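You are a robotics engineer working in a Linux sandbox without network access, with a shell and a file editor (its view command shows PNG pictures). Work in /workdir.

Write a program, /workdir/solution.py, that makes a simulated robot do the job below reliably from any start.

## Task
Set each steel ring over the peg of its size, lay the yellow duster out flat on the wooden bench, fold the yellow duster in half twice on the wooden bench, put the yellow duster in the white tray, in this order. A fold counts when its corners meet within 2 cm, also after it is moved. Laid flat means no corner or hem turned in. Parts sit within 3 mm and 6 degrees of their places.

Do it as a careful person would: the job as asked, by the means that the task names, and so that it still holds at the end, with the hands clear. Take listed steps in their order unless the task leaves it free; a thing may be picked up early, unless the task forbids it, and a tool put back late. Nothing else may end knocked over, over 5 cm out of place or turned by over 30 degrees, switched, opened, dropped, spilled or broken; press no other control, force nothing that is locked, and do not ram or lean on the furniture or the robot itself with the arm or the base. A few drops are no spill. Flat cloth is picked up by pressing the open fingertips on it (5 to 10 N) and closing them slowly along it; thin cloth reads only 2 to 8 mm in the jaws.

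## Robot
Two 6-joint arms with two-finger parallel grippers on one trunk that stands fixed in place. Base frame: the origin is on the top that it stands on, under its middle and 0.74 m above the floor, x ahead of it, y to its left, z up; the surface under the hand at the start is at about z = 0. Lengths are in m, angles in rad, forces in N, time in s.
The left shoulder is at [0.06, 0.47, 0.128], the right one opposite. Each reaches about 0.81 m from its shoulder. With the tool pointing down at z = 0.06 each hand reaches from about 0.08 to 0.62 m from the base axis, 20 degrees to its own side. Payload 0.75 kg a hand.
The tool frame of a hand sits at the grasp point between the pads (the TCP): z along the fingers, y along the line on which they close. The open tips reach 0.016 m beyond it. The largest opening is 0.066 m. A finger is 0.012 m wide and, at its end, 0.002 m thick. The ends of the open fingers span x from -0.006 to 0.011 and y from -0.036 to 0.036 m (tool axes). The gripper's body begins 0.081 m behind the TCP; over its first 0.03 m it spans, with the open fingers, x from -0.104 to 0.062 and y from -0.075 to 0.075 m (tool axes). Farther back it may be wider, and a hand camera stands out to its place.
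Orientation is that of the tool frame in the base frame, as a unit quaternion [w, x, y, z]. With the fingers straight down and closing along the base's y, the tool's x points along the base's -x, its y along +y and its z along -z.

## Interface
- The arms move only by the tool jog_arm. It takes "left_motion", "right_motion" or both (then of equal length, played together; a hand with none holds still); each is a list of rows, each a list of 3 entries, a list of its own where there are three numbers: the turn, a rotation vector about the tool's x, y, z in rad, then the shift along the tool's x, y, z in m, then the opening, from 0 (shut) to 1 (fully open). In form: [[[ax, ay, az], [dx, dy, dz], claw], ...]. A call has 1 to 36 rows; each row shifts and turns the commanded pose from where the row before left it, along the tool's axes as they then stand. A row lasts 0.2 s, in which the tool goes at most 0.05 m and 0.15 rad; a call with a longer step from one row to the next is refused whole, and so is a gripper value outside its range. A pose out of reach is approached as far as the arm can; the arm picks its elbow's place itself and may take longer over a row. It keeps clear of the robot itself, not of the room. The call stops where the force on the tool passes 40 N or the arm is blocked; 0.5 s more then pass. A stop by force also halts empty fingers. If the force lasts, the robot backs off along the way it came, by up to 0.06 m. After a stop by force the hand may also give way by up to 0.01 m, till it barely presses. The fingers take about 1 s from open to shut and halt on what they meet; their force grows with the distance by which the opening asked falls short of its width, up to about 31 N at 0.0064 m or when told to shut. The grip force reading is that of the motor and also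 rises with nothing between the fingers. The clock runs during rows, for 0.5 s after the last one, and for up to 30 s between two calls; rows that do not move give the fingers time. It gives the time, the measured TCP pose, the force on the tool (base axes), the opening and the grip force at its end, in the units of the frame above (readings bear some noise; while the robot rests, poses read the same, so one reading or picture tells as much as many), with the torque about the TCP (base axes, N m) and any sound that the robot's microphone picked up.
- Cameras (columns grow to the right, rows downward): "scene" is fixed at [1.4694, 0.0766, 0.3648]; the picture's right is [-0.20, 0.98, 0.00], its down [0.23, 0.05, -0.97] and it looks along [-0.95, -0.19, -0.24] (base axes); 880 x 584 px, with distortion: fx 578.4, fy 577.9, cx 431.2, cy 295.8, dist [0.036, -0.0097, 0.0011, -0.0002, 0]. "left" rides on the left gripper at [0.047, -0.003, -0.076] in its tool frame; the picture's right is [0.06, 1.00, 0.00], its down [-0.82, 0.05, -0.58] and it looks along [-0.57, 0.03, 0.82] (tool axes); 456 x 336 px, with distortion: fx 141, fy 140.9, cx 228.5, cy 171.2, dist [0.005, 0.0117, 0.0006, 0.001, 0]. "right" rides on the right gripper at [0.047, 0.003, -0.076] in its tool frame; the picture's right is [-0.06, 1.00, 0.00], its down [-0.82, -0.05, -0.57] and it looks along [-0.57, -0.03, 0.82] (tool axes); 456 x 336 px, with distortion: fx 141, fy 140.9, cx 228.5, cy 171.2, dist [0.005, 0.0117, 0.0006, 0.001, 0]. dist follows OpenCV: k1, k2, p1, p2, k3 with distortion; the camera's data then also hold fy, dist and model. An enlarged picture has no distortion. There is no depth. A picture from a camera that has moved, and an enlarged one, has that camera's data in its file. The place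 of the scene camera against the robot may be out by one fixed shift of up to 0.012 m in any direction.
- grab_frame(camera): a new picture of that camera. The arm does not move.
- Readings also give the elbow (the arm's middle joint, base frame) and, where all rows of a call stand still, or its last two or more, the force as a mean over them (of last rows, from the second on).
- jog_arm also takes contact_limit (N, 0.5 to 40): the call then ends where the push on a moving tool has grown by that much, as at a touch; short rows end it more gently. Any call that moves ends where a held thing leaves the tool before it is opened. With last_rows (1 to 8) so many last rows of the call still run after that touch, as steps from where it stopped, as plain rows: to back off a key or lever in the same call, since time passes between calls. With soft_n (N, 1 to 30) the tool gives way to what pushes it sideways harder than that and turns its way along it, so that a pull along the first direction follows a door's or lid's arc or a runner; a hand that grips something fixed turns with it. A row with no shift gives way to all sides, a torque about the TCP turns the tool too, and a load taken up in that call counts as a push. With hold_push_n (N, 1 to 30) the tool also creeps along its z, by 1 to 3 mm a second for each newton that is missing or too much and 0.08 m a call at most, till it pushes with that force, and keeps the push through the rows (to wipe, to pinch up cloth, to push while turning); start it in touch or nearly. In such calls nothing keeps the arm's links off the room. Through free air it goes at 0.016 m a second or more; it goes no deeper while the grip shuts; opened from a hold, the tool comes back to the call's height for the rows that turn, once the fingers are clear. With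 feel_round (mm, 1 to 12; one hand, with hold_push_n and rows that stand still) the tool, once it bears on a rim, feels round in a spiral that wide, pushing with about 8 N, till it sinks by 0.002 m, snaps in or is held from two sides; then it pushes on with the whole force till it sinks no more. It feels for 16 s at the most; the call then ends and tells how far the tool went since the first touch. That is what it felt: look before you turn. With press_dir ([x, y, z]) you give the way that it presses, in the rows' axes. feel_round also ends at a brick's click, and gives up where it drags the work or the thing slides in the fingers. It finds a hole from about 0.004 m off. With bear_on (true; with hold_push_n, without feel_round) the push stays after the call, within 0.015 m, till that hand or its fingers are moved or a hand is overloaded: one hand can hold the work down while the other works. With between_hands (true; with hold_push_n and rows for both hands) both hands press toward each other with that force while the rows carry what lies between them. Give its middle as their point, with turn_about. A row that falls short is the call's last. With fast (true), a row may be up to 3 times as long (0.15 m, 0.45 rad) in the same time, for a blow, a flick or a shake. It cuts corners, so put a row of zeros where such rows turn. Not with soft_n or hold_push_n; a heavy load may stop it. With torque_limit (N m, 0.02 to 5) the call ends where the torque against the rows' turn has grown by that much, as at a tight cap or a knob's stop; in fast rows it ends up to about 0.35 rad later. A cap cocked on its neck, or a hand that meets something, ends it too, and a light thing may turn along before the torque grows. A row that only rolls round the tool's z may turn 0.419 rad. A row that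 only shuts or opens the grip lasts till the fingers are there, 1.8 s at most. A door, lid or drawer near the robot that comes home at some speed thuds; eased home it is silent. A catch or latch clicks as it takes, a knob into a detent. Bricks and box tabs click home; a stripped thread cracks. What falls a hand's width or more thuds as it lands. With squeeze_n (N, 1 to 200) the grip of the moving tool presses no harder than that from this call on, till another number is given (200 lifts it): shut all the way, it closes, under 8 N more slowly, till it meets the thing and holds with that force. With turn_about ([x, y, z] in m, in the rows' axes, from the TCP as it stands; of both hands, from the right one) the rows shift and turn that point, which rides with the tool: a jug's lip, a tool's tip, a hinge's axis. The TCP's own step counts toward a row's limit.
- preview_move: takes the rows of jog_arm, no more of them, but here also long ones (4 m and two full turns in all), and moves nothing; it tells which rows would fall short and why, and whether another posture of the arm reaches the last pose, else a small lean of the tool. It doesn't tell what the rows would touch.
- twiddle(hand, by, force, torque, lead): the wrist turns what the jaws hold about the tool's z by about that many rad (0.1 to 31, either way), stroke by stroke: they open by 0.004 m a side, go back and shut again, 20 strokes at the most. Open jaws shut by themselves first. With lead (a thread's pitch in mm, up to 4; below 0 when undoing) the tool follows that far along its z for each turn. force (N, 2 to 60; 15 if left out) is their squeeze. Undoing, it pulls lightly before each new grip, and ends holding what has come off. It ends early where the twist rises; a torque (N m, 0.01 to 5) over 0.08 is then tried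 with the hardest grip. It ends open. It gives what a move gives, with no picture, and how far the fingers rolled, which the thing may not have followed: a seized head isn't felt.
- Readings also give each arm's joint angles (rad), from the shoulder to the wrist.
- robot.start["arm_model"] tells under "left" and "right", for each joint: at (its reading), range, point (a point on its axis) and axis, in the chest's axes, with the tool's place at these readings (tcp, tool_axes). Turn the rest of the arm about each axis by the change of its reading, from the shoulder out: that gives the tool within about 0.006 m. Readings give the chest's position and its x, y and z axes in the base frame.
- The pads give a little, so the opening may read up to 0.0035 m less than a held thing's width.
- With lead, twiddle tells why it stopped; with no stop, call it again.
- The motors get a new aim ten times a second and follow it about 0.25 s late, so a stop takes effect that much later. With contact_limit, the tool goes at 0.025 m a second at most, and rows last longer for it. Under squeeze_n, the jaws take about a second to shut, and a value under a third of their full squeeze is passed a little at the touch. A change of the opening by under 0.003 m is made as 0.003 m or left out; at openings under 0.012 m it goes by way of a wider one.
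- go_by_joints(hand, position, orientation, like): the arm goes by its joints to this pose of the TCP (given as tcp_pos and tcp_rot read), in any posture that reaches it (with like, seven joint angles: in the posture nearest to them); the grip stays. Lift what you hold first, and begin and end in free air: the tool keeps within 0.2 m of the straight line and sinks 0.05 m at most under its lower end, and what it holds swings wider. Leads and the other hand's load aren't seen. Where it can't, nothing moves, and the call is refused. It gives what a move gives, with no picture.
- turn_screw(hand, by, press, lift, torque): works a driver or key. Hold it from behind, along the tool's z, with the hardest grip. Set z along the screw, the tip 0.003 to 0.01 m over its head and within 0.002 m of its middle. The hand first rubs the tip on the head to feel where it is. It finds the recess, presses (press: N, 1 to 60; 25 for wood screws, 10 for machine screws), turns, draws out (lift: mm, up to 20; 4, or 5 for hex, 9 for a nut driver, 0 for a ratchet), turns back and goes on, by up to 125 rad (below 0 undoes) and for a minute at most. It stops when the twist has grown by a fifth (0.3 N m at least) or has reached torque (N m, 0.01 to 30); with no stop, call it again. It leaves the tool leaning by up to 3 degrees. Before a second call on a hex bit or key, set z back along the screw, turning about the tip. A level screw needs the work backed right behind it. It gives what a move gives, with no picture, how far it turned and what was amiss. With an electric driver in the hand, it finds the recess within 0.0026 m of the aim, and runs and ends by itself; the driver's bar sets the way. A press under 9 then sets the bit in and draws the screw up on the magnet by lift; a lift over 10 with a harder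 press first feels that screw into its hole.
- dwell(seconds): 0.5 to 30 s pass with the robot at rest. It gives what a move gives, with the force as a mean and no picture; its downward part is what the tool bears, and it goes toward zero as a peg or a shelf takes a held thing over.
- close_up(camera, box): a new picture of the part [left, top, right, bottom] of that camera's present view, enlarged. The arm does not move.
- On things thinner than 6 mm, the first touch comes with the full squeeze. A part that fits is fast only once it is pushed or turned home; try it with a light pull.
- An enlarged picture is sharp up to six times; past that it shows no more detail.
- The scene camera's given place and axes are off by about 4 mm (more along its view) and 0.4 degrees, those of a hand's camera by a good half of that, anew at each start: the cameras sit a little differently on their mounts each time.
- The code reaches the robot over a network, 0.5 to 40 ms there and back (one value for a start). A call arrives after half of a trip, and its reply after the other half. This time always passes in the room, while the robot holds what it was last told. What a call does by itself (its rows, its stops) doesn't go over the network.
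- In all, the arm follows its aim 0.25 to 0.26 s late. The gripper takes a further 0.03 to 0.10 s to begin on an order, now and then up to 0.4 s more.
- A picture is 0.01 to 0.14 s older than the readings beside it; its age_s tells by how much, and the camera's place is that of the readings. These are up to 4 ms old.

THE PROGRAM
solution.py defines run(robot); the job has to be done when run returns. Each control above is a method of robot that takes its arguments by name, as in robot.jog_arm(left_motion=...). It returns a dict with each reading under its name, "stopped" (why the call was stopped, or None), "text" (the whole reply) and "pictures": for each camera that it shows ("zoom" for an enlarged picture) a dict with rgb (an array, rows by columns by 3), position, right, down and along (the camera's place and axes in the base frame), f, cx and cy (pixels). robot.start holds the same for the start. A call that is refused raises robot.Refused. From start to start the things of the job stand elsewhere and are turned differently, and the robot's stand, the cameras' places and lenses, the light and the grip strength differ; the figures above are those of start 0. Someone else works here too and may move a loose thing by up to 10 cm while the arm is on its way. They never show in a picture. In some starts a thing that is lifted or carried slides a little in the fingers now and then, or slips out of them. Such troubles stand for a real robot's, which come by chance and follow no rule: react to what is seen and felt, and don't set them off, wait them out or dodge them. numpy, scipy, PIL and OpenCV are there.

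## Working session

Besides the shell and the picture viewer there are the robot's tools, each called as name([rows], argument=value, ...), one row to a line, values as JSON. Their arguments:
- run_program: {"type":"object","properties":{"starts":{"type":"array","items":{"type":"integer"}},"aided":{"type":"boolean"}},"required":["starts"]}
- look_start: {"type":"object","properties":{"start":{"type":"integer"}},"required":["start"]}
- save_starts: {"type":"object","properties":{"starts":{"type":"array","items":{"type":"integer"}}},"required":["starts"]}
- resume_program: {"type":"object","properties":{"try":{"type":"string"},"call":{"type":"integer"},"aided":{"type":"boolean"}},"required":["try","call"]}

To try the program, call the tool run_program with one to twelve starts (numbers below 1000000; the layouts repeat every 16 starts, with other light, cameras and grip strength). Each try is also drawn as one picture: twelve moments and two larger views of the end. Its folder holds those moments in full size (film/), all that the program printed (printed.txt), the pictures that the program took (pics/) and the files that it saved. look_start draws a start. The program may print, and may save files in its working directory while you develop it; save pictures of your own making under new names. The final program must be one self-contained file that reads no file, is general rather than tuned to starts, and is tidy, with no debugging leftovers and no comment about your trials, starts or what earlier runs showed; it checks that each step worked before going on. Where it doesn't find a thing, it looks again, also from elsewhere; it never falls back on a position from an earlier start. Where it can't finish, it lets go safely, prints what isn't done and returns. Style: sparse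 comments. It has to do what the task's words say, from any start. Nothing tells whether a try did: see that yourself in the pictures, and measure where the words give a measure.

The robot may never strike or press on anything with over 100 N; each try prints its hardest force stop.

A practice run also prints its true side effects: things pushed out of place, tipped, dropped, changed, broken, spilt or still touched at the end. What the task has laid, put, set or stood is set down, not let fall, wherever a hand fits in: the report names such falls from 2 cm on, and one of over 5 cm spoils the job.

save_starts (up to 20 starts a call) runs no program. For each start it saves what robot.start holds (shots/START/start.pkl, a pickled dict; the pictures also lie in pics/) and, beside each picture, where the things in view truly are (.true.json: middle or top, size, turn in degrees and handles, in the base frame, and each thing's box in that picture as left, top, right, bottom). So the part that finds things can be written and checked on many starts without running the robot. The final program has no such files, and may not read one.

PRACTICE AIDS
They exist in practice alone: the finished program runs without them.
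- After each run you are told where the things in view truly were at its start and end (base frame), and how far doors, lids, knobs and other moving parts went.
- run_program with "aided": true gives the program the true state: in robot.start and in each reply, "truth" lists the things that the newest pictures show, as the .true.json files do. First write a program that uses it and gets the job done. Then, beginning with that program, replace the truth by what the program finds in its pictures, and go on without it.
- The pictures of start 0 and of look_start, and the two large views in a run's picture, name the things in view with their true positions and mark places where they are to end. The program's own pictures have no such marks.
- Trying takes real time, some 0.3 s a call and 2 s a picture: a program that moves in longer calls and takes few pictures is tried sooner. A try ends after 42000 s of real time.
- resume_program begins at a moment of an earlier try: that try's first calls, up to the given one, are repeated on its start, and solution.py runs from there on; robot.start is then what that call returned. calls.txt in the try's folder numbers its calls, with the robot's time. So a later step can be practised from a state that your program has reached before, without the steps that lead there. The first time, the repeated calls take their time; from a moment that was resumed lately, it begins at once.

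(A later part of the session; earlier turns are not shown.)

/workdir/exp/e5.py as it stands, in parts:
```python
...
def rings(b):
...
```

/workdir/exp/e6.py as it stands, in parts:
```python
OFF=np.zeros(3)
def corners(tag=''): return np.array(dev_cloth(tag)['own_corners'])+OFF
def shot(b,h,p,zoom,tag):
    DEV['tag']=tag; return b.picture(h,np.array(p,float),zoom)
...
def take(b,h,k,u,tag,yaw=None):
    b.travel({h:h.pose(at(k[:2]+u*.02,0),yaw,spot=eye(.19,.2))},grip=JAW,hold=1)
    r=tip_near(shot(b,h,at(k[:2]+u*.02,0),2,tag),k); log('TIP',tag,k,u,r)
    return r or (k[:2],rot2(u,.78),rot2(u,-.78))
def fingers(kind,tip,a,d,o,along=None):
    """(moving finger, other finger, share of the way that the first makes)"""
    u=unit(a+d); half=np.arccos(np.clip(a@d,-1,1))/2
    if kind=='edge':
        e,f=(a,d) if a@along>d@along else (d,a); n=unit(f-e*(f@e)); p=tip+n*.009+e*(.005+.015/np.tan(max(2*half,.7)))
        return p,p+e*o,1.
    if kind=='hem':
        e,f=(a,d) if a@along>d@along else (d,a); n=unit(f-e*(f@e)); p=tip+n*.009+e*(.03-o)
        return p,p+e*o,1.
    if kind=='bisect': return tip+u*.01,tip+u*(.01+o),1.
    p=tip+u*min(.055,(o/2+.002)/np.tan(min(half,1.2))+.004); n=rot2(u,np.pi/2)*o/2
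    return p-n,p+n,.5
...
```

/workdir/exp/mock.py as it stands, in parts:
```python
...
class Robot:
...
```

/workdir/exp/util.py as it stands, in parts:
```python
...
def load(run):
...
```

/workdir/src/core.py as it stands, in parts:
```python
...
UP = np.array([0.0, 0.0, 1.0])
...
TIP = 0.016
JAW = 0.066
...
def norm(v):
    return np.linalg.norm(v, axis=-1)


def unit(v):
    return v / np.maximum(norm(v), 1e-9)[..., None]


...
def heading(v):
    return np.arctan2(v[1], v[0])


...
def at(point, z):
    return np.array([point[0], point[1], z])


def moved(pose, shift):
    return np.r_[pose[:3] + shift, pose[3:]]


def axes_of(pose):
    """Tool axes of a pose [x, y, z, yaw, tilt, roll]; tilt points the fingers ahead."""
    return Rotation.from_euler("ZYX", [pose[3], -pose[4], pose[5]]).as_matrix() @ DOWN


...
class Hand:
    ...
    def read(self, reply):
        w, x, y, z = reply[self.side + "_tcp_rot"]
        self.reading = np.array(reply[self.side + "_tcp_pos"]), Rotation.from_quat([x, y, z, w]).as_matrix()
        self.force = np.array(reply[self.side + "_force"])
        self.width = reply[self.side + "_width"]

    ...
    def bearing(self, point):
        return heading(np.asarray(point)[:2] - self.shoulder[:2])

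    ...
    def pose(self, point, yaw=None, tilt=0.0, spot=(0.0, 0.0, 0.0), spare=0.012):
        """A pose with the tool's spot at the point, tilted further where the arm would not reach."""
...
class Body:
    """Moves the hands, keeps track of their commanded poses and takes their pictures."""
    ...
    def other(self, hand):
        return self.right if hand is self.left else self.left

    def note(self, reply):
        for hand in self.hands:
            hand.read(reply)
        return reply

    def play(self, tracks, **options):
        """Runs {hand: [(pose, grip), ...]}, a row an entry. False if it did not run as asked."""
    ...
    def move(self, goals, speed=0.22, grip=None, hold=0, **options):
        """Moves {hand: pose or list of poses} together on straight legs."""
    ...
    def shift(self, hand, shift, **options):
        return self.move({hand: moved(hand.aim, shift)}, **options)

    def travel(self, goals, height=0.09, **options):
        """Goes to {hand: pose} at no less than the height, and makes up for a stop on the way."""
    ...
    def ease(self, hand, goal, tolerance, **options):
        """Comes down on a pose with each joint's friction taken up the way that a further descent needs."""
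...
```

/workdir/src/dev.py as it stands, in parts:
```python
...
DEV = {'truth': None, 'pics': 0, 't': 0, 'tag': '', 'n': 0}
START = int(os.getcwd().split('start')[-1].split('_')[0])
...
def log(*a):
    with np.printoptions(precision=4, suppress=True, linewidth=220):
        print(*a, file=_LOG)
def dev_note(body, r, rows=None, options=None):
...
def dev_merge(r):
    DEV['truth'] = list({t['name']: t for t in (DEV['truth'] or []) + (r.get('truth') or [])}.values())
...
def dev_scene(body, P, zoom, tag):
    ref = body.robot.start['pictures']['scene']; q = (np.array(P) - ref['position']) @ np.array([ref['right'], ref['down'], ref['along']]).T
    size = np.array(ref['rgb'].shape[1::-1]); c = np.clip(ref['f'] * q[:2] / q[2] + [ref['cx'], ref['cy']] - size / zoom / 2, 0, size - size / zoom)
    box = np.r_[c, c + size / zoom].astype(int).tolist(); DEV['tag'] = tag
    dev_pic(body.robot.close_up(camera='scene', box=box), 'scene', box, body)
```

```bash
cd /workdir && for s in 17 18 19 20 22 24; do echo "== $s"; grep -E "^(V |PINCH|DUSTER|REFUSED|W |D |yl|cw|OFF|sync)" runs/010_start$s/log.txt | sed -E "s/ +/ /g; s/own .* sides/sides/; s/'//g" | cut -c1-130 | grep -v "^DUSTER open" | grep -v "^DUSTER retry" | grep -v "^sync"; done; grep -A3 "^sync" runs/010_start17/log.txt | cut -c1-330
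```

```text
== 17
V {o: 0.044, kb: across, shake: False, v: 0.12, rel: spread, kf: edge, t: 0, g: 0.05, tr: straddle}
OFF [-0.0023 0.003 0. ]
DUSTER start open 0.27 top 0.057 sides [0.122 0.049 0.156 0.166] diag [0.139 0.189]
PINCH q across left o 44 tipz 0.8 w 2.1 1.9 OK
DUSTER hang1 open 0.09 top 0.412 sides [0.183 0.221 0.234 0.143] diag [0.352 0.048]
DUSTER drag1 open 0.44 top 0.047 sides [0.162 0.22 0.274 0.102] diag [0.365 0.06 ]
PINCH a across right o 44 tipz 1.9 w 1.9 1.9 OK
D 0.32981688472977905
DUSTER both open 0.23 top 0.285 sides [0.236 0.271 0.282 0.273] diag [0.38 0.042]
DUSTER lay1 open 0.52 top 0.031 sides [0.242 0.279 0.29 0.28 ] diag [0.402 0.041]
cw 0.7064943084842256
PINCH b across left o 44 tipz 0.2 w 0.0 0.0 FAIL
PINCH b across left o 55 tipz 0.4 w 1.6 1.6 OK
yl 0.8536867705184865
DUSTER got b open 0.49 top 0.028 sides [0.24 0.225 0.253 0.26 ] diag [0.401 0.043]
W 0.2114651587475173
DUSTER flat hang open 0.17 top 0.307 sides [0.209 0.253 0.189 0.235] diag [0.339 0.285]
DUSTER flat held open 0.66 top 0.031 sides [0.212 0.295 0.179 0.258] diag [0.368 0.302]
DUSTER flat open 0.7 top 0.026 sides [0.193 0.295 0.174 0.275] diag [0.37 0.303]
PINCH re across left o 44 tipz 0.6 w 3.7 1.6 OK
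PINCH re across right o 44 tipz 2.3 w 3.7 2.2 OK
W 0.20972880050174494
DUSTER flat2 hang open 0.18 top 0.294 sides [0.218 0.261 0.147 0.247] diag [0.319 0.299]
DUSTER shaken open 0.18 top 0.309 sides [0.218 0.241 0.142 0.249] diag [0.302 0.291]
DUSTER flat2 held open 0.63 top 0.042 sides [0.214 0.295 0.136 0.255] diag [0.352 0.285]
DUSTER flat2 open 0.67 top 0.028 sides [0.21 0.294 0.142 0.266] diag [0.36 0.29]
== 18
V {o: 0.054, kb: edge, shake: False, v: 0.22, rel: plain, kf: edge, t: 0, g: 0.008, tr: edge}
OFF [-0.0029 0.0045 0. ]
DUSTER start open 0.26 top 0.049 sides [0.115 0.039 0.147 0.122] diag [0.143 0.151]
PINCH q across left o 54 tipz -0.0 w 2.5 2.2 OK
DUSTER hang1 open 0.12 top 0.418 sides [0.231 0.045 0.216 0.077] diag [0.24 0.202]
DUSTER drag1 open 0.3 top 0.063 sides [0.225 0.051 0.255 0.055] diag [0.261 0.215]
PINCH a across right o 54 tipz 0.2 w 3.5 3.1 OK
D 0.24084938930086905
DUSTER both open 0.22 top 0.292 sides [0.23 0.049 0.264 0.139] diag [0.268 0.216]
DUSTER lay1 open 0.34 top 0.045 sides [0.247 0.043 0.265 0.121] diag [0.285 0.222]
cw 0.6864359584059111
PINCH b edge left o 54 tipz 30.8 w 0.0 0.0 FAIL
== 19
V {o: 0.066, kb: across, shake: True, v: 0.22, rel: spread, kf: edge, t: 0.5, g: 0.008, tr: scoop}
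OFF [0.0045 0.0009 0. ]
DUSTER start open 0.26 top 0.046 sides [0.112 0.051 0.137 0.122] diag [0.142 0.152]
PINCH q across left o 66 tipz -0.6 w 9.8 9.5 OK
DUSTER hang1 open 0.13 top 0.419 sides [0.222 0.023 0.19 0.14 ] diag [0.245 0.171]
DUSTER drag1 open 0.35 top 0.07 sides [0.277 0.064 0.203 0.141] diag [0.29 0.178]
PINCH a across right o 66 tipz 3.0 w 2.2 2.2 OK
D 0.24168531915209635
DUSTER both open 0.19 top 0.3 sides [0.281 0.061 0.263 0.231] diag [0.302 0.208]
DUSTER lay1 open 0.49 top 0.036 sides [0.261 0.047 0.27 0.26 ] diag [0.307 0.24 ]
cw 0.5805811008288204
PINCH b across left o 66 tipz -0.1 w 0.0 0.0 FAIL
PINCH b across left o 66 tipz -0.2 w 0.0 0.0 FAIL
PINCH b across left o 66 tipz -0.1 w 2.0 2.0 OK
yl 0.6024647902143148
DUSTER got b open 0.51 top 0.042 sides [0.261 0.162 0.228 0.199] diag [0.357 0.237]
W 0.2149079731732847
DUSTER flat hang open 0.14 top 0.315 sides [0.202 0.226 0.259 0.221] diag [0.34 0.297]
DUSTER shaken open 0.15 top 0.312 sides [0.204 0.279 0.262 0.22 ] diag [0.355 0.311]
DUSTER flat held open 0.57 top 0.043 sides [0.202 0.212 0.218 0.228] diag [0.306 0.303]
DUSTER flat open 0.58 top 0.028 sides [0.16 0.212 0.183 0.26 ] diag [0.286 0.295]
PINCH re across left o 66 tipz 0.0 w 3.4 3.1 OK
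PINCH re across right o 66 tipz 2.9 w 5.0 5.0 OK
W 0.19
DUSTER flat2 hang open 0.13 top 0.329 sides [0.134 0.148 0.182 0.249] diag [0.209 0.283]
DUSTER flat2 held open 0.49 top 0.048 sides [0.156 0.21 0.17 0.257] diag [0.27 0.297]
DUSTER flat2 open 0.61 top 0.032 sides [0.163 0.21 0.187 0.256] diag [0.271 0.309]
== 20
V {o: 0.036, kb: across, shake: False, v: 0.12, rel: spread, kf: across, t: 0.5, g: 0.05, tr: spine}
OFF [-0.0054 -0.0024 0. ]
DUSTER start open 0.29 top 0.055 sides [0.111 0.067 0.172 0.15 ] diag [0.162 0.179]
PINCH q across left o 36 tipz 2.3 w 1.4 1.4 OK
DUSTER hang1 open 0.13 top 0.409 sides [0.037 0.19 0.1 0.211] diag [0.21 0.178]
DUSTER drag1 open 0.39 top 0.054 sides [0.058 0.268 0.074 0.23 ] diag [0.304 0.197]
PINCH a across right o 36 tipz 2.0 w 1.7 1.7 OK
D 0.3135340621571055
DUSTER both open 0.15 top 0.287 sides [0.275 0.235 0.094 0.287] diag [0.353 0.154]
DUSTER lay1 open 0.63 top 0.02 sides [0.277 0.261 0.12 0.286] diag [0.374 0.146]
cw 0.6944637436974286
PINCH b across left o 36 tipz 1.3 w 1.4 1.4 OK
yl 0.6714741716226359
DUSTER got b open 0.57 top 0.024 sides [0.274 0.267 0.155 0.279] diag [0.408 0.123]
W 0.23396921660316441
DUSTER flat hang open 0.14 top 0.309 sides [0.25 0.22 0.233 0.213] diag [0.352 0.293]
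DUSTER flat held open 0.65 top 0.029 sides [0.276 0.224 0.29 0.145] diag [0.351 0.318]
DUSTER flat open 0.66 top 0.03 sides [0.277 0.212 0.29 0.129] diag [0.347 0.309]
PINCH re across left o 36 tipz 2.3 w 4.4 1.7 OK
PINCH re across right o 36 tipz 4.6 w 5.4 1.7 OK
W 0.20106630692644806
DUSTER flat2 hang open 0.15 top 0.312 sides [0.252 0.296 0.239 0.222] diag [0.384 0.318]
DUSTER shaken open 0.15 top 0.313 sides [0.256 0.295 0.18 0.236] diag [0.387 0.276]
DUSTER flat2 held open 0.67 top 0.047 sides [0.248 0.244 0.174 0.213] diag [0.345 0.263]
DUSTER flat2 open 0.68 top 0.042 sides [0.243 0.233 0.171 0.23 ] diag [0.345 0.265]
== 22
V {o: 0.054, kb: edge, shake: True, v: 0.22, rel: spread, kf: across, t: 0, g: 0.008, tr: stack}
OFF [ 0.0026 -0.0011 0. ]
DUSTER start open 0.23 top 0.049 sides [0.11 0.055 0.142 0.095] diag [0.14 0.145]
PINCH q across left o 54 tipz 1.2 w 1.8 1.8 OK
DUSTER hang1 open 0.11 top 0.412 sides [0.221 0.039 0.241 0.094] diag [0.241 0.22 ]
DUSTER drag1 open 0.29 top 0.071 sides [0.234 0.037 0.247 0.02 ] diag [0.255 0.228]
PINCH a across right o 54 tipz 3.2 w 4.2 3.8 OK
D 0.21844511119925683
DUSTER both open 0.19 top 0.314 sides [0.239 0.039 0.251 0.008] diag [0.258 0.232]
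DUSTER lay1 open 0.21 top 0.052 sides [0.25 0.052 0.275 0.008] diag [0.283 0.241]
cw 0.3852966902902779
PINCH b edge left o 54 tipz 0.8 w 7.7 7.7 OK
yl -0.5081927205264415
DUSTER got b open 0.2 top 0.054 sides [0.239 0.032 0.248 0.008] diag [0.256 0.23 ]
W 0.19827978147982556
DUSTER flat hang open 0.18 top 0.319 sides [0.217 0.171 0.222 0.008] diag [0.224 0.211]
DUSTER shaken open 0.17 top 0.328 sides [0.231 0.158 0.193 0.008] diag [0.193 0.226]
DUSTER flat held open 0.38 top 0.056 sides [0.229 0.215 0.278 0.008] diag [0.286 0.223]
DUSTER flat open 0.39 top 0.037 sides [0.238 0.208 0.284 0.007] diag [0.289 0.234]
PINCH re across left o 54 tipz 0.9 w 4.2 3.8 OK
PINCH re across right o 54 tipz 3.5 w 3.8 3.8 OK
W 0.21379289684094044
DUSTER flat2 hang open 0.15 top 0.324 sides [0.221 0.122 0.238 0.004] diag [0.235 0.222]
DUSTER flat2 held open 0.36 top 0.045 sides [0.224 0.18 0.263 0.005] diag [0.264 0.225]
DUSTER flat2 open 0.44 top 0.039 sides [0.239 0.206 0.274 0.016] diag [0.266 0.246]
== 24
V {o: 0.036, kb: across, shake: False, v: 0.12, rel: plain, kf: hem, t: 0, g: 0.05, tr: edge}
OFF [0.0051 0.0048 0. ]
DUSTER start open 0.24 top 0.053 sides [0.083 0.052 0.149 0.124] diag [0.134 0.132]
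PINCH q across left o 36 tipz 1.4 w 2.0 2.0 OK
DUSTER hang1 open 0.09 top 0.404 sides [0.183 0.238 0.226 0.13 ] diag [0.348 0.085]
DUSTER drag1 open 0.35 top 0.05 sides [0.105 0.272 0.262 0.104] diag [0.361 0.022]
PINCH a across right o 36 tipz 3.6 w 1.6 1.6 OK
D 0.3332332561243985
DUSTER both open 0.26 top 0.284 sides [0.169 0.278 0.269 0.159] diag [0.359 0.019]
DUSTER lay1 open 0.39 top 0.041 sides [0.213 0.269 0.28 0.243] diag [0.383 0.034]
cw 0.7305152208832454
PINCH b across left o 36 tipz 1.3 w 1.2 1.2 OK
yl 0.613054992265182
DUSTER got b open 0.39 top 0.042 sides [0.225 0.245 0.264 0.243] diag [0.391 0.031]
W 0.2286835551191589
DUSTER flat hang open 0.14 top 0.293 sides [0.22 0.254 0.238 0.261] diag [0.366 0.311]
DUSTER flat held open 0.7 top 0.023 sides [0.214 0.291 0.195 0.257] diag [0.378 0.299]
DUSTER flat open 0.71 top 0.026 sides [0.207 0.291 0.189 0.27 ] diag [0.381 0.3 ]
PINCH re across left o 36 tipz 1.5 w 10.0 7.2 OK
PINCH re across right o 36 tipz 8.6 w 5.2 2.4 OK
W 0.20600784698026636
DUSTER flat2 hang open 0.16 top 0.292 sides [0.23 0.244 0.107 0.253] diag [0.314 0.227]
DUSTER shaken open 0.18 top 0.302 sides [0.228 0.24 0.079 0.258] diag [0.323 0.227]
DUSTER flat2 held open 0.59 top 0.042 sides [0.197 0.285 0.198 0.253] diag [0.36 0.303]
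DUSTER flat2 open 0.63 top 0.029 sides [0.174 0.29 0.193 0.261] diag [0.353 0.306]
sync [-0.001  -0.001  -0.0012  0.0018  0.0014 -0.0018]
  [1508s t=298.4 #269] L [0.27, 0.3, 0.22, -0.681, 0.0, 0.0] e [-0.8, -0.8, -2.0][2, -3, -1] F [-0.7, 0.7, 1.4] w 66.0 R [0.27, -0.3, 0.22, 0.681, -0.0, -0.0] e [0.6, -2.6, -3.3][2, 24, 1] F [4.5, 2.4, 2.6] w 65.0
sync [ 0.0006 -0.0026 -0.0033  0.0018  0.0236  0.0006]
  [1511s t=299.2 #270] L [0.27, 0.3, 0.22, -0.681, 0.0, 0.0] e [-0.9, -0.7, -2.0][2, -5, -2] F [-0.7, 0.0, 1.3] w 66.0 R [0.27, -0.3, 0.22, 0.681, -0.0, -0.0] e [-2.3, -3.0, -6.4][4, -20, -3] F [-3.7, -3.4, -3.3] w 65.0
  pic 57 scene start
DUSTER start open 0.27 top 0.057 own [[0.51, -0.011, 0.002], [0.43, 0.081, 0.004], [0.46, 0.119, 0.001], [0.616, 0.117, 0.001]] sides [0.122 0.049 0.156 0.166] diag [0.139 0.189]
```

```bash
cd /workdir && cat exp/util.py; python3 exp/util.py 6 300 '^(lay1|flathang|flatheld|flat)$' runs/010_start17 runs/010_start19 runs/010_start20 runs/010_start24 runs/010_start22 2>&1 | tail -3
```

```text
import pickle, cv2, numpy as np, sys, glob, os
from PIL import Image, ImageDraw
def load(run):
    if not run.startswith('/'): run='/workdir/runs/'+run
    L=[]
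    with open(run+'/log.pkl','rb') as f:
        while True:
            try: e=pickle.load(f)
            except Exception: break
            L.append(e)
    return L
def pic(e):
    return dict(e['pic'],rgb=cv2.imdecode(np.frombuffer(e['png'],np.uint8),1))
def grid(items,out='/tmp/a.png',cols=6,w=300,aspect=0.7):
    if os.path.exists(out): os.remove(out)
    h=int(w*aspect); m=Image.new('RGB',(w*cols,h*((len(items)+cols-1)//cols)))
    for k,it in enumerate(items):
        if it is None: continue
        rgb,t=it; i=Image.fromarray(rgb); s=min(w/i.width,h/i.height); i=i.resize((int(i.width*s),int(i.height*s)),Image.LANCZOS); ImageDraw.Draw(i).text((3,3),t,fill=(0,255,0)); m.paste(i,(k%cols*w,k//cols*h))
    m.save(out)
if __name__=='__main__':
    # util.py cols w tagregex runs...
    import re
    cols,w,rx=int(sys.argv[1]),int(sys.argv[2]),sys.argv[3]; items=[]
    for r in sys.argv[4:]:
        r=os.path.basename(r.rstrip('/'))
        row=[(pic(e)['rgb'],f"{r.split('start')[-1]}:{e['n']} {e['tag']}") for e in load(r) if re.search(rx,e['tag']+'#'+str(e['n'])+'#'+e['cam'])]
        items+=row+([None]*(-len(row)%cols) if len(row)>cols//2 else [])
    grid(items,cols=cols,w=w)
    encoder.setimage(im.im, extents)
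    ~~~~~~~~~~~~~~~~^^^^^^^^^^^^^^^^
ValueError: cannot write empty image
```

```bash
cd /workdir && python3 exp/util.py 6 310 '^(lay1#.*left|flathang#|flatheld#|flat#.*left|flat2#.*left|flat2hang#)' runs/010_start17 runs/010_start19 runs/010_start20 runs/010_start24 runs/010_start22 2>&1 | tail -3
```

```text
(no output)
```

View /tmp/a.png

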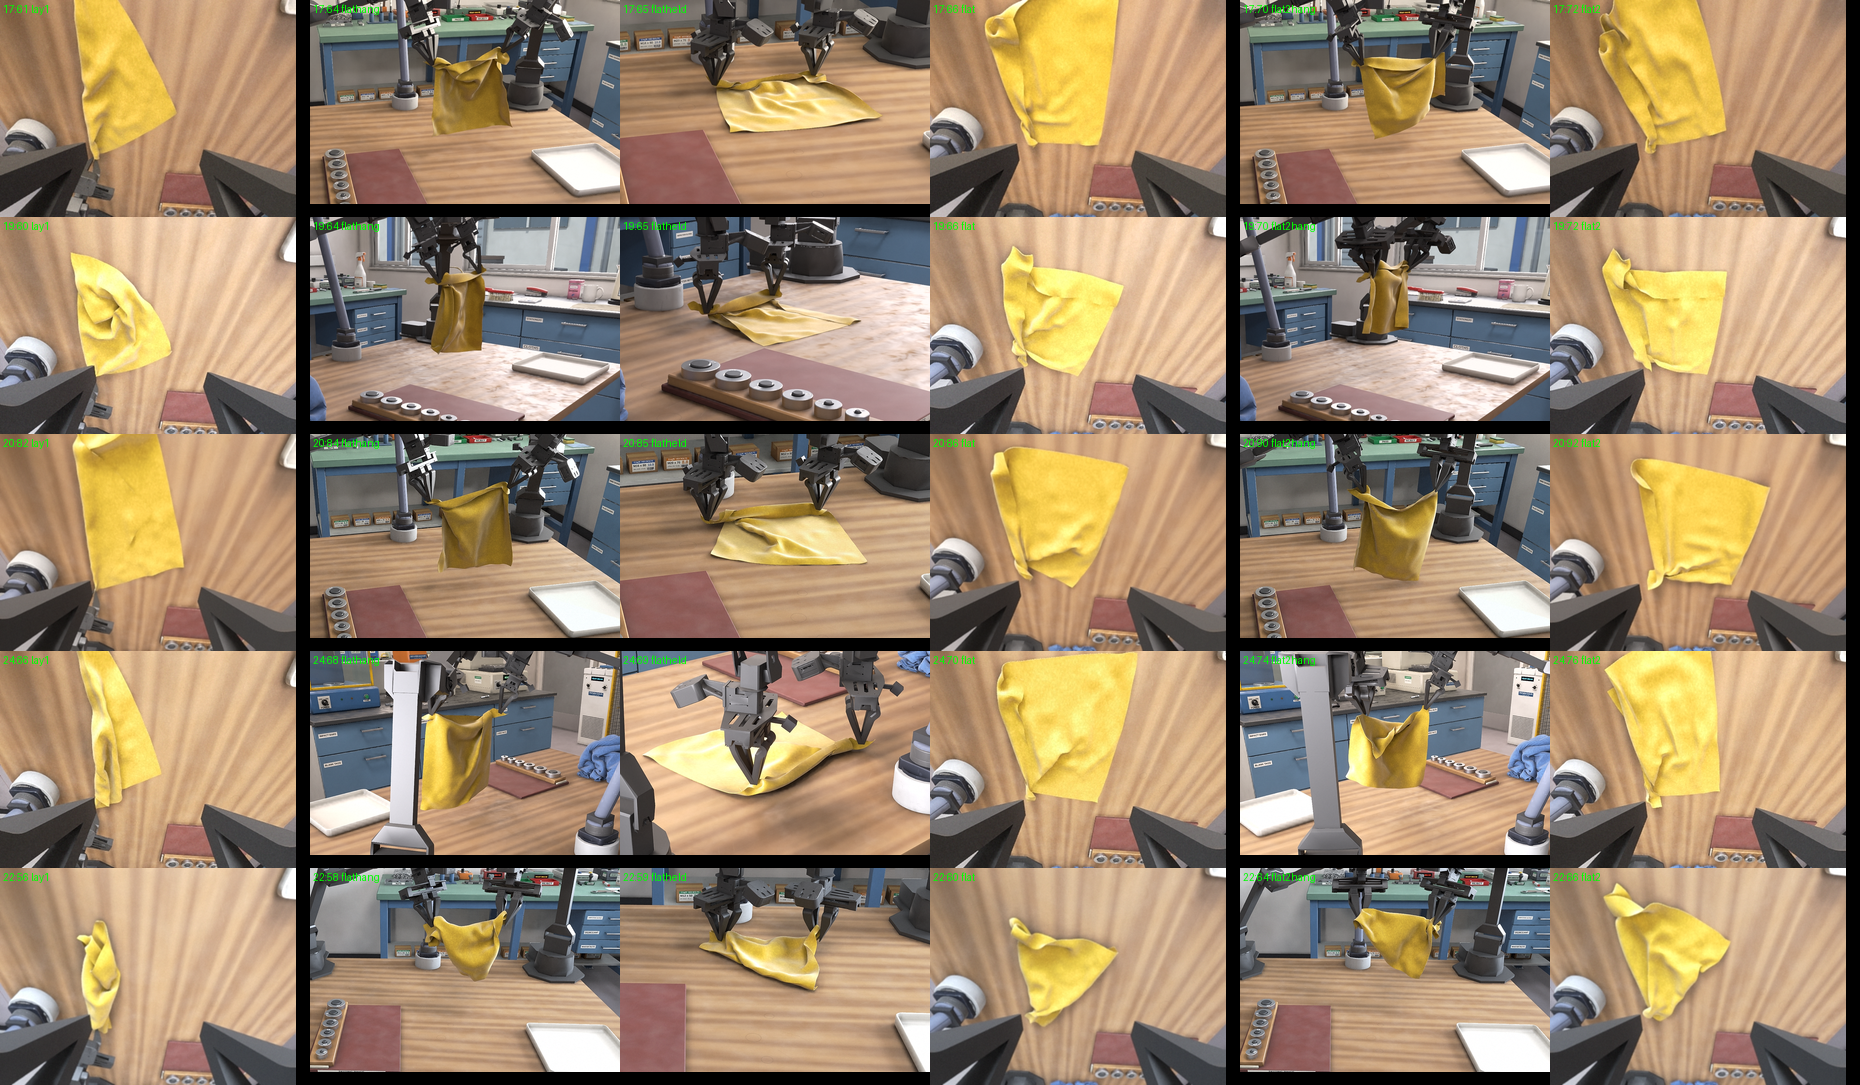

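save_starts(starts=[17,20,24])

```text
shots/17: start.pkl, pics/000_scene.true.json, pics/000_right.true.json, pics/000_left.true.json
shots/20: start.pkl, pics/000_scene.true.json, pics/000_right.true.json, pics/000_left.true.json
shots/24: start.pkl, pics/000_scene.true.json, pics/000_right.true.json, pics/000_left.true.json
```

```bash
cd /workdir && nproc; for s in 17 24 20; do echo == $s; grep -B3 "^DUSTER flat open" runs/010_start$s/log.txt | cut -c1-250; done; sed -n '1,4p;305,312p' runs/010_start17/calls.txt | cut -c1-150; ls runs/010_start17
```

```text
2
== 17
  [3194s t=420.0 #318] L [0.3, 0.197, 0.337, -1.571, 0.3, 0.0] e [-0.9, 0.1, -3.5][7, -18, -13] F [-5.1, 3.0, -4.5] w 66.0 R [0.27, -0.3, 0.22, 0.681, -0.0, -0.0] e [-0.6, -0.3, -5.1][-3, -25, 1] F [0.9, 2.7, -2.0] w 65.5
  pic 66 left flat
  pic 67 scene flat
DUSTER flat open 0.7 top 0.026 own [[0.174, -0.059, 0.001], [0.365, -0.031, 0.001], [0.355, 0.264, 0.001], [0.189, 0.215, 0.018]] sides [0.193 0.295 0.174 0.275] diag [0.37  0.303]
== 24
  [2753s t=423.4 #363] L [0.3, 0.199, 0.337, -1.571, 0.3, -0.0] e [-4.8, -4.1, -5.1][5, -17, -15] F [-5.3, 3.5, -5.5] w 65.6 R [0.27, -0.3, 0.22, 0.681, -0.0, 0.0] e [-2.2, -0.2, -4.6][1, -30, 0] F [0.5, 2.3, -3.0] w 65.2
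  pic 70 left flat
  pic 71 scene flat
DUSTER flat open 0.71 top 0.026 own [[0.155, -0.067, 0.001], [0.361, -0.049, 0.006], [0.379, 0.241, 0.001], [0.194, 0.2, 0.001]] sides [0.207 0.291 0.189 0.27 ] diag [0.381 0.3  ]
== 20
  [3127s t=490.0 #442] L [0.3, 0.19, 0.337, -1.571, 0.3, -0.0] e [-2.6, 1.8, -4.9][8, -15, -20] F [-6.0, 4.2, -6.7] w 66.0 R [0.27, -0.3, 0.22, 0.681, -0.0, 0.0] e [-3.5, 0.5, -4.6][0, -28, -1] F [1.9, 0.1, -1.5] w 66.0
  pic 86 left flat
  pic 87 scene flat
DUSTER flat open 0.66 top 0.03 own [[0.163, -0.066, 0.001], [0.166, 0.211, 0.012], [0.378, 0.206, 0.004], [0.292, -0.071, 0.006]] sides [0.277 0.212 0.29  0.129] diag [0.347 0.309]
1 3.4 s jog_arm
2 3.4 s close_up
3 3.9 s close_up
4 4.2 s close_up
305 373.6 s close_up
306 376.4 s jog_arm
307 377.2 s jog_arm
308 377.9 s jog_arm
309 388.5 s jog_arm
310 389.4 s jog_arm
311 393.2 s jog_arm
312 393.2 s close_up
calls.txt
film
film.png
log.pkl
log.txt
moves.pkl
pics
printed.txt
solution.py
```

```bash
cd /workdir && sed -n 318p runs/010_start17/calls.txt; sed -n 363p runs/010_start24/calls.txt; sed -n 442p runs/010_start20/calls.txt
cat > exp/res.py <<'E'

def records(path):
    out=[]
    with open(path,'rb') as f:
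        while True:
            try: out.append(pickle.load(f))
            except Exception: return out
def resume_body(robot,run):
    """Body as it stood in that run at the time of robot.start."""
    now=robot.start; run=f'/workdir/runs/{run}_start{START}'
    robot.start=pickle.load(open(f'/workdir/shots/{START}/start.pkl','rb')); b=Body(robot); b.note(now); t=now['time']
    m=min(records(run+'/moves.pkl'),key=lambda m:abs(m['r']['time']-t)); P=records(run+'/log.pkl')
    for h in b.hands:
        h.sent=m['sent'][h.side]; h.grip=0. if h.width<.012 else h.width/JAW if h.width<.064 else 1.
        h.errors=min((e for e in P if e['cam']==h.side),key=lambda e:abs(e['t']-t))['errors'].copy()
    for e in P:
        if e['t']<=t+.01: dev_merge(e)
    DEV['t']=t; dev_note(b,now); DEV['n']=0
    for l in open(run+'/log.txt'):
        if l.startswith('OFF'): OFF[:]=[float(v) for v in l.split('[')[1].split(']')[0].split()]
    log('OFF',OFF)
    return b
E
python3 - <<'E'
s=open('/workdir/exp/e6.py').read()
open('/workdir/exp/cl0.py','w').write(s[:s.index('def fingers(')])
E
cat > exp/r1.py <<'E'

def press(b,h,p,q,depth=.005,tilt=0.,yaw0=None):
    yaw=heading(q-p)+np.pi/2
    if np.cos(yaw-(h.bearing(p) if yaw0 is None else yaw0))<0: yaw+=np.pi
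    P=h.pose(at((p+q)/2,0),yaw,tilt,spot=(0,0,TIP),spare=.005); o=norm(q-p)
    b.travel({h:moved(P,.04*UP)},.05,grip=o)
    b.ease(h,moved(P,.01*UP),.002)
    b.shift(h,-(h.now[2]-P[2]+depth)*UP,speed=.05)
    log('PRESS z',round((h.now[2]-P[2])*1000,1),'F',h.force,'off',(h.now-P)*1000)
    return P,o
def tips(h): n=h.now; return n[:3]+TIP*axes_of(n)[:,2]
def trial(b,h,name,p,q,share,depth=.005,tilt=0.,lift=.06,rel='plain',yaw0=None):
    def see(t,z=3.): shot(b,h,tips(h),z,f'{name} {t}')
    k0=corners(); P,o=press(b,h,p,q,depth,tilt,yaw0); see('down'); D=at(q-p,0)*(share-.5); a=h.aim; n=int(o/.008)+1
    b.play({h:[(moved(a,D*s),(1-s)*o/JAW) for s in np.arange(1,n+1)/n*.6]}); see('half')
    b.play({h:[(moved(a,D*s),(1-s)*o/JAW) for s in (.8,1,1)]}); w=h.width; see('shut')
    b.shift(h,(lift+.01)*UP,speed=.12); see('up',2.); dev_scene(b,tips(h),6,name+' up'); log('PINCH',name,round(w*1000,1),round(h.width*1000,1))
    b.move({h:moved(a,D+(depth+.003 if rel=='plain' else 0)*UP)},speed=.1)
    if rel=='plain': b.move({h:h.aim},grip=o)
    else: b.play({h:[(moved(a,D*s),(1-s)*o/JAW) for s in (.75,.5,.25,0,0)]})
    b.shift(h,.06*UP); shot(b,h,at(p,0),3,name+' after'); log('MOVED',name,((corners()-k0)*1000).round().tolist())
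def run(robot):
    b=resume_body(robot,'010'); L,R=b.hands; K=corners(); c=K.mean(0); i=np.argsort(K[:,0])[2:]; F={L:K[i[K[i,1].argmax()]],R:K[i[K[i,1].argmin()]]}
    for h,kind,o in {17:[(L,'edge',.03),(R,'out',.03)],24:[(L,'in',.03),(R,'hem',.03)],20:[(L,'out',.022),(R,'edge',.04)]}[START]:
        g=b.other(h); b.travel({g:g.pose(np.array([.27,.3*g.sign+.07,.2]))})
        tip,a,d=take(b,h,F[h],unit((c-F[h])[:2]),'look'); u=unit(a+d); e,n=(a,d) if a@(F[g]-F[h])[:2]>d@(F[g]-F[h])[:2] else (d,a)
        p,v={'edge':(tip+n*.009+e*.007,e),'out':(tip-u*.004,u),'in':(tip+u*.012,u),'hem':(tip-n*.004+e*.012,n)}[kind]
        trial(b,h,f'{kind}{round(o*1000)}',p,p+v*o,1.)
E
cat src/core.py src/dev.py src/see.py exp/cl0.py exp/res.py exp/r1.py > solution.py
cat > exp/mockres.py <<'E'
"""python3 exp/mockres.py RUN START CALL: smoke test of a resumed program"""
import sys,os,pickle,importlib.util,numpy as np
sys.path.insert(0,'/workdir/exp'); import mock
from scipy.spatial.transform import Rotation as Rot
run,n,call=sys.argv[1],int(sys.argv[2]),int(sys.argv[3]); t=float(open(f'/workdir/runs/{run}_start{n}/calls.txt').read().split('\n')[call-1].split()[1])
d=f'/tmp/mock/000_start{n}'; os.system(f'rm -rf {d}'); os.makedirs(d); os.chdir(d)
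sp=importlib.util.spec_from_file_location('sol','/workdir/solution.py'); m=importlib.util.module_from_spec(sp); sp.loader.exec_module(m)
M=min(m.records(f'/workdir/runs/{run}_start{n}/moves.pkl'),key=lambda x:abs(x['r']['time']-t)); r=mock.Robot(n); base=r.start; r.t=t
for h in r.p: r.p[h],r.R[h]=M['sent'][h]
for x in r.rings.values(): x['centre']=[.5,-.3,.033]
class W:
    Refused=mock.Refused; start=dict(M['r'])
    def __getattr__(s,k): return getattr(r,k)
m.run(W()); print('sim s',round(r.t-t),'calls',r.calls,'pics',r.pics)
E
python3 exp/mockres.py 010 17 318; python3 exp/mockres.py 010 24 363
```

```text
318 420.0 s jog_arm
363 423.4 s jog_arm
442 490.0 s jog_arm
sim s 31 calls 38 pics 14
sim s 30 calls 38 pics 14
```

resume_program(try="runs/010_start24", call=363, aided=true)

```text
start 24: the program ran to its end; ended at 463 s after 38 calls; force stops 0; side effects: none; picture: runs/012_start24/film.png
truly, at the start (base frame, m): eight millimetre setting ring middle [0.689, -0.174, 0.017], turned 73.0 degrees; twelve millimetre setting ring middle [0.619, -0.003, 0.007], turned -25.0 degrees; sixteen millimetre setting ring middle [0.577, -0.184, 0.017], turned 68.0 degrees; twenty millimetre setting ring middle [0.438, -0.135, 0.017], turned -77.0 degrees; twenty-four millimetre setting ring middle [0.337, -0.156, 0.007], turned 20.0 degrees; thirty millimetre setting ring middle [0.396, -0.036, 0.007], turned -158.0 degrees; yellow duster middle [0.453, 0.097, 0.018], its own corners [[0.439, 0.032, 0.001], [0.391, 0.107, 0.001], [0.389, 0.165, 0.001], [0.525, 0.105, 0.001]], 24% lying open; wooden bench top [0.335, -0.05, 0.0], turned 90.0 degrees; white tray top [0.601, 0.357, 0.003], turned 94.0 degrees; blue t-shirt middle [0.338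, -0.522, 0.044], its own corners (two of the hem, then the upper outer ends) [[0.33, -0.428, 0.003], [0.356, -0.532, 0.002], [0.209, -0.441, 0.012], [0.397, -0.453, 0.001]], the middle of its top edge [0.306, -0.632, 0.005], 12% lying open; duster tray middle [0.601, 0.357, 0.011], turned 94.0 degrees; beige kit board middle [0.395, 0.17, -0.189], turned 90.0 degrees
truly, at the end (base frame, m): eight millimetre setting ring middle [0.665, -0.301, 0.033], turned 62.0 degrees; twenty millimetre setting ring middle [0.528, -0.3, 0.033], turned -106.0 degrees; twenty-four millimetre setting ring middle [0.472, -0.3, 0.033], turned 15.0 degrees; thirty millimetre setting ring middle [0.411, -0.3, 0.033], turned -164.0 degrees; yellow duster middle [0.254, 0.092, 0.004], its own corners [[0.167, -0.064, 0.001], [0.352, -0.037, 0.011], [0.388, 0.24, 0.002], [0.211, 0.204, 0.001]], 70% lying open; wooden bench top [0.335, -0.05, 0.0], turned 90.0 degrees; white tray top [0.601, 0.357, 0.003], turned 94.0 degrees; red kit board middle [0.53, -0.22, 0.008], turned 90.0 degrees; beige kit board middle [0.395, 0.17, -0.189], turned 90.0 degrees; ring stand middle [0.53, -0.3, 0.027], turned 90.0 degrees; duster tray middle [0.601, 0.357, 0.011], turned 94.0 degrees; holder base middle [0.123, 0.17, -0.155], turned 90.0 degrees; guide pin middle [0.038, -0.03, -0.173], turned 90.0 degrees; guide pin middle [0.038, 0.03, -0.173], turned 90.0 degrees; grey kit board middle [0.088, 0.17, -0.189], turned 90.0 degrees; window cover middle [0.048, 0.375, -0.18], turned 90.0 degrees
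```

resume_program(try="runs/010_start17", call=318, aided=true)

```text
start 17: the program ran to its end; ended at 460 s after 38 calls; force stops 0; side effects: none; picture: runs/013_start17/film.png
truly, at the start (base frame, m): eight millimetre setting ring middle [0.706, -0.071, 0.007], turned -20.0 degrees; twelve millimetre setting ring middle [0.714, -0.162, 0.007], turned 120.0 degrees; sixteen millimetre setting ring middle [0.546, -0.191, 0.017], turned -34.0 degrees; twenty millimetre setting ring middle [0.369, -0.235, 0.017], turned 174.0 degrees; twenty-four millimetre setting ring middle [0.433, -0.091, 0.013], turned -27.0 degrees; thirty millimetre setting ring middle [0.617, -0.052, 0.007], turned -29.0 degrees; yellow duster middle [0.513, 0.066, 0.019], its own corners [[0.511, -0.01, 0.002], [0.43, 0.081, 0.004], [0.46, 0.119, 0.001], [0.616, 0.117, 0.001]], 27% lying open; wooden bench top [0.335, -0.05, 0.0], turned 90.0 degrees; white tray top [0.585, 0.37, 0.003], turned 90.0 degrees; blue t-shirt middle [0.338, -0.522, 0.044], its own corners (two of the hem, then the upper outer ends) [[0.33, -0.428, 0.003], [0.356, -0.532, 0.002], [0.209, -0.441, 0.012], [0.397, -0.453, 0.001]], the middle of its top edge [0.306, -0.632, 0.005], 12% lying open; ring stand middle [0.53, -0.3, 0.027], turned 90.0 degrees; duster tray middle [0.585, 0.37, 0.011], turned 90.0 degrees
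truly, at the end (base frame, m): eight millimetre setting ring middle [0.663, -0.3, 0.033], turned -26.0 degrees; twelve millimetre setting ring middle [0.621, -0.299, 0.033], turned 107.0 degrees; sixteen millimetre setting ring middle [0.576, -0.3, 0.033], turned -45.0 degrees; twenty millimetre setting ring middle [0.525, -0.3, 0.033], turned 142.0 degrees; twenty-four millimetre setting ring middle [0.47, -0.3, 0.033], turned -100.0 degrees; thirty millimetre setting ring middle [0.409, -0.301, 0.033], turned -53.0 degrees; yellow duster middle [0.246, 0.114, 0.005], its own corners [[0.198, -0.052, 0.001], [0.362, 0.009, 0.012], [0.359, 0.27, 0.008], [0.201, 0.224, 0.009]], 68% lying open; wooden bench top [0.335, -0.05, 0.0], turned 90.0 degrees; white tray top [0.585, 0.37, 0.003], turned 90.0 degrees; red kit board middle [0.529, -0.22, 0.008], turned 90.0 degrees; ring stand middle [0.528, -0.3, 0.027], turned 90.0 degrees; duster tray middle [0.585, 0.37, 0.011], turned 90.0 degrees; dowel pin middle [0.44, -0.065, -0.348], turned 90.0 degrees; gauge bridge middle [0.43, 0.13, -0.351], turned 90.0 degrees; dowel pin middle [0.5, -0.065, -0.348], turned 90.0 degrees; riser block middle [0.385, -0.132, -0.359], turned 90.0 degrees
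```

```bash
cd /workdir
ls -la --time-style=full-iso runs/01[123]*/log.txt | cut -c30-; grep -hE "^(PRESS|PINCH|MOVED)" runs/01[23]*/log.txt; tail -2 runs/012*/log.txt | head -1 | cut -c1-100; python3 exp/util.py 6 310 ' (down|half|shut|up|after)#' runs/012_start24 runs/013_start17
```

```text
 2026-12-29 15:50:39.657600310 +0000 runs/012_start24/log.txt
 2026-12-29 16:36:19.041700432 +0000 runs/013_start17/log.txt
PRESS z 1.1 F [-1.  -0.1 18.9] off [ 1.5002 -1.0004  1.1132 -1.371  12.9683 -2.0603]
PINCH in30 1.6 0.4
MOVED in30 [[10.0, 4.0, 0.0], [2.0, 4.0, 0.0], [8.0, -1.0, 1.0], [17.0, 4.0, 0.0]]
PRESS z 3.4 F [ 4.   4.4 13.3] off [-0.1473  2.2119  3.3942 -1.2807 11.4223 -4.8907]
PINCH hem30 1.6 0.8
MOVED hem30 [[2.0, -1.0, 0.0], [-11.0, 8.0, 5.0], [1.0, 0.0, 0.0], [0.0, 0.0, 0.0]]
PRESS z 1.3 F [-2.7  1.4 14.9] off [ 0.8913 -0.7394  1.2711 -0.6956  7.52   -7.6827]
PINCH edge30 1.3 0.3
MOVED edge30 [[19.0, 9.0, 0.0], [11.0, 31.0, 0.0], [3.0, 3.0, 6.0], [13.0, 8.0, -8.0]]
PRESS z 1.9 F [ 4.5  5.7 11.9] off [ 0.0126  1.3887  1.89    1.0304  7.1077 -0.4754]
PINCH out30 1.6 1.6
MOVED out30 [[5.0, -2.0, 0.0], [-14.0, 9.0, 11.0], [1.0, 3.0, 1.0], [-1.0, 1.0, -1.0]]
DUSTER  open 0.7 top 0.026 own [[0.167, -0.064, 0.001], [0.352, -0.037, 0.011], [0.388, 0.24, 0.002]
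```

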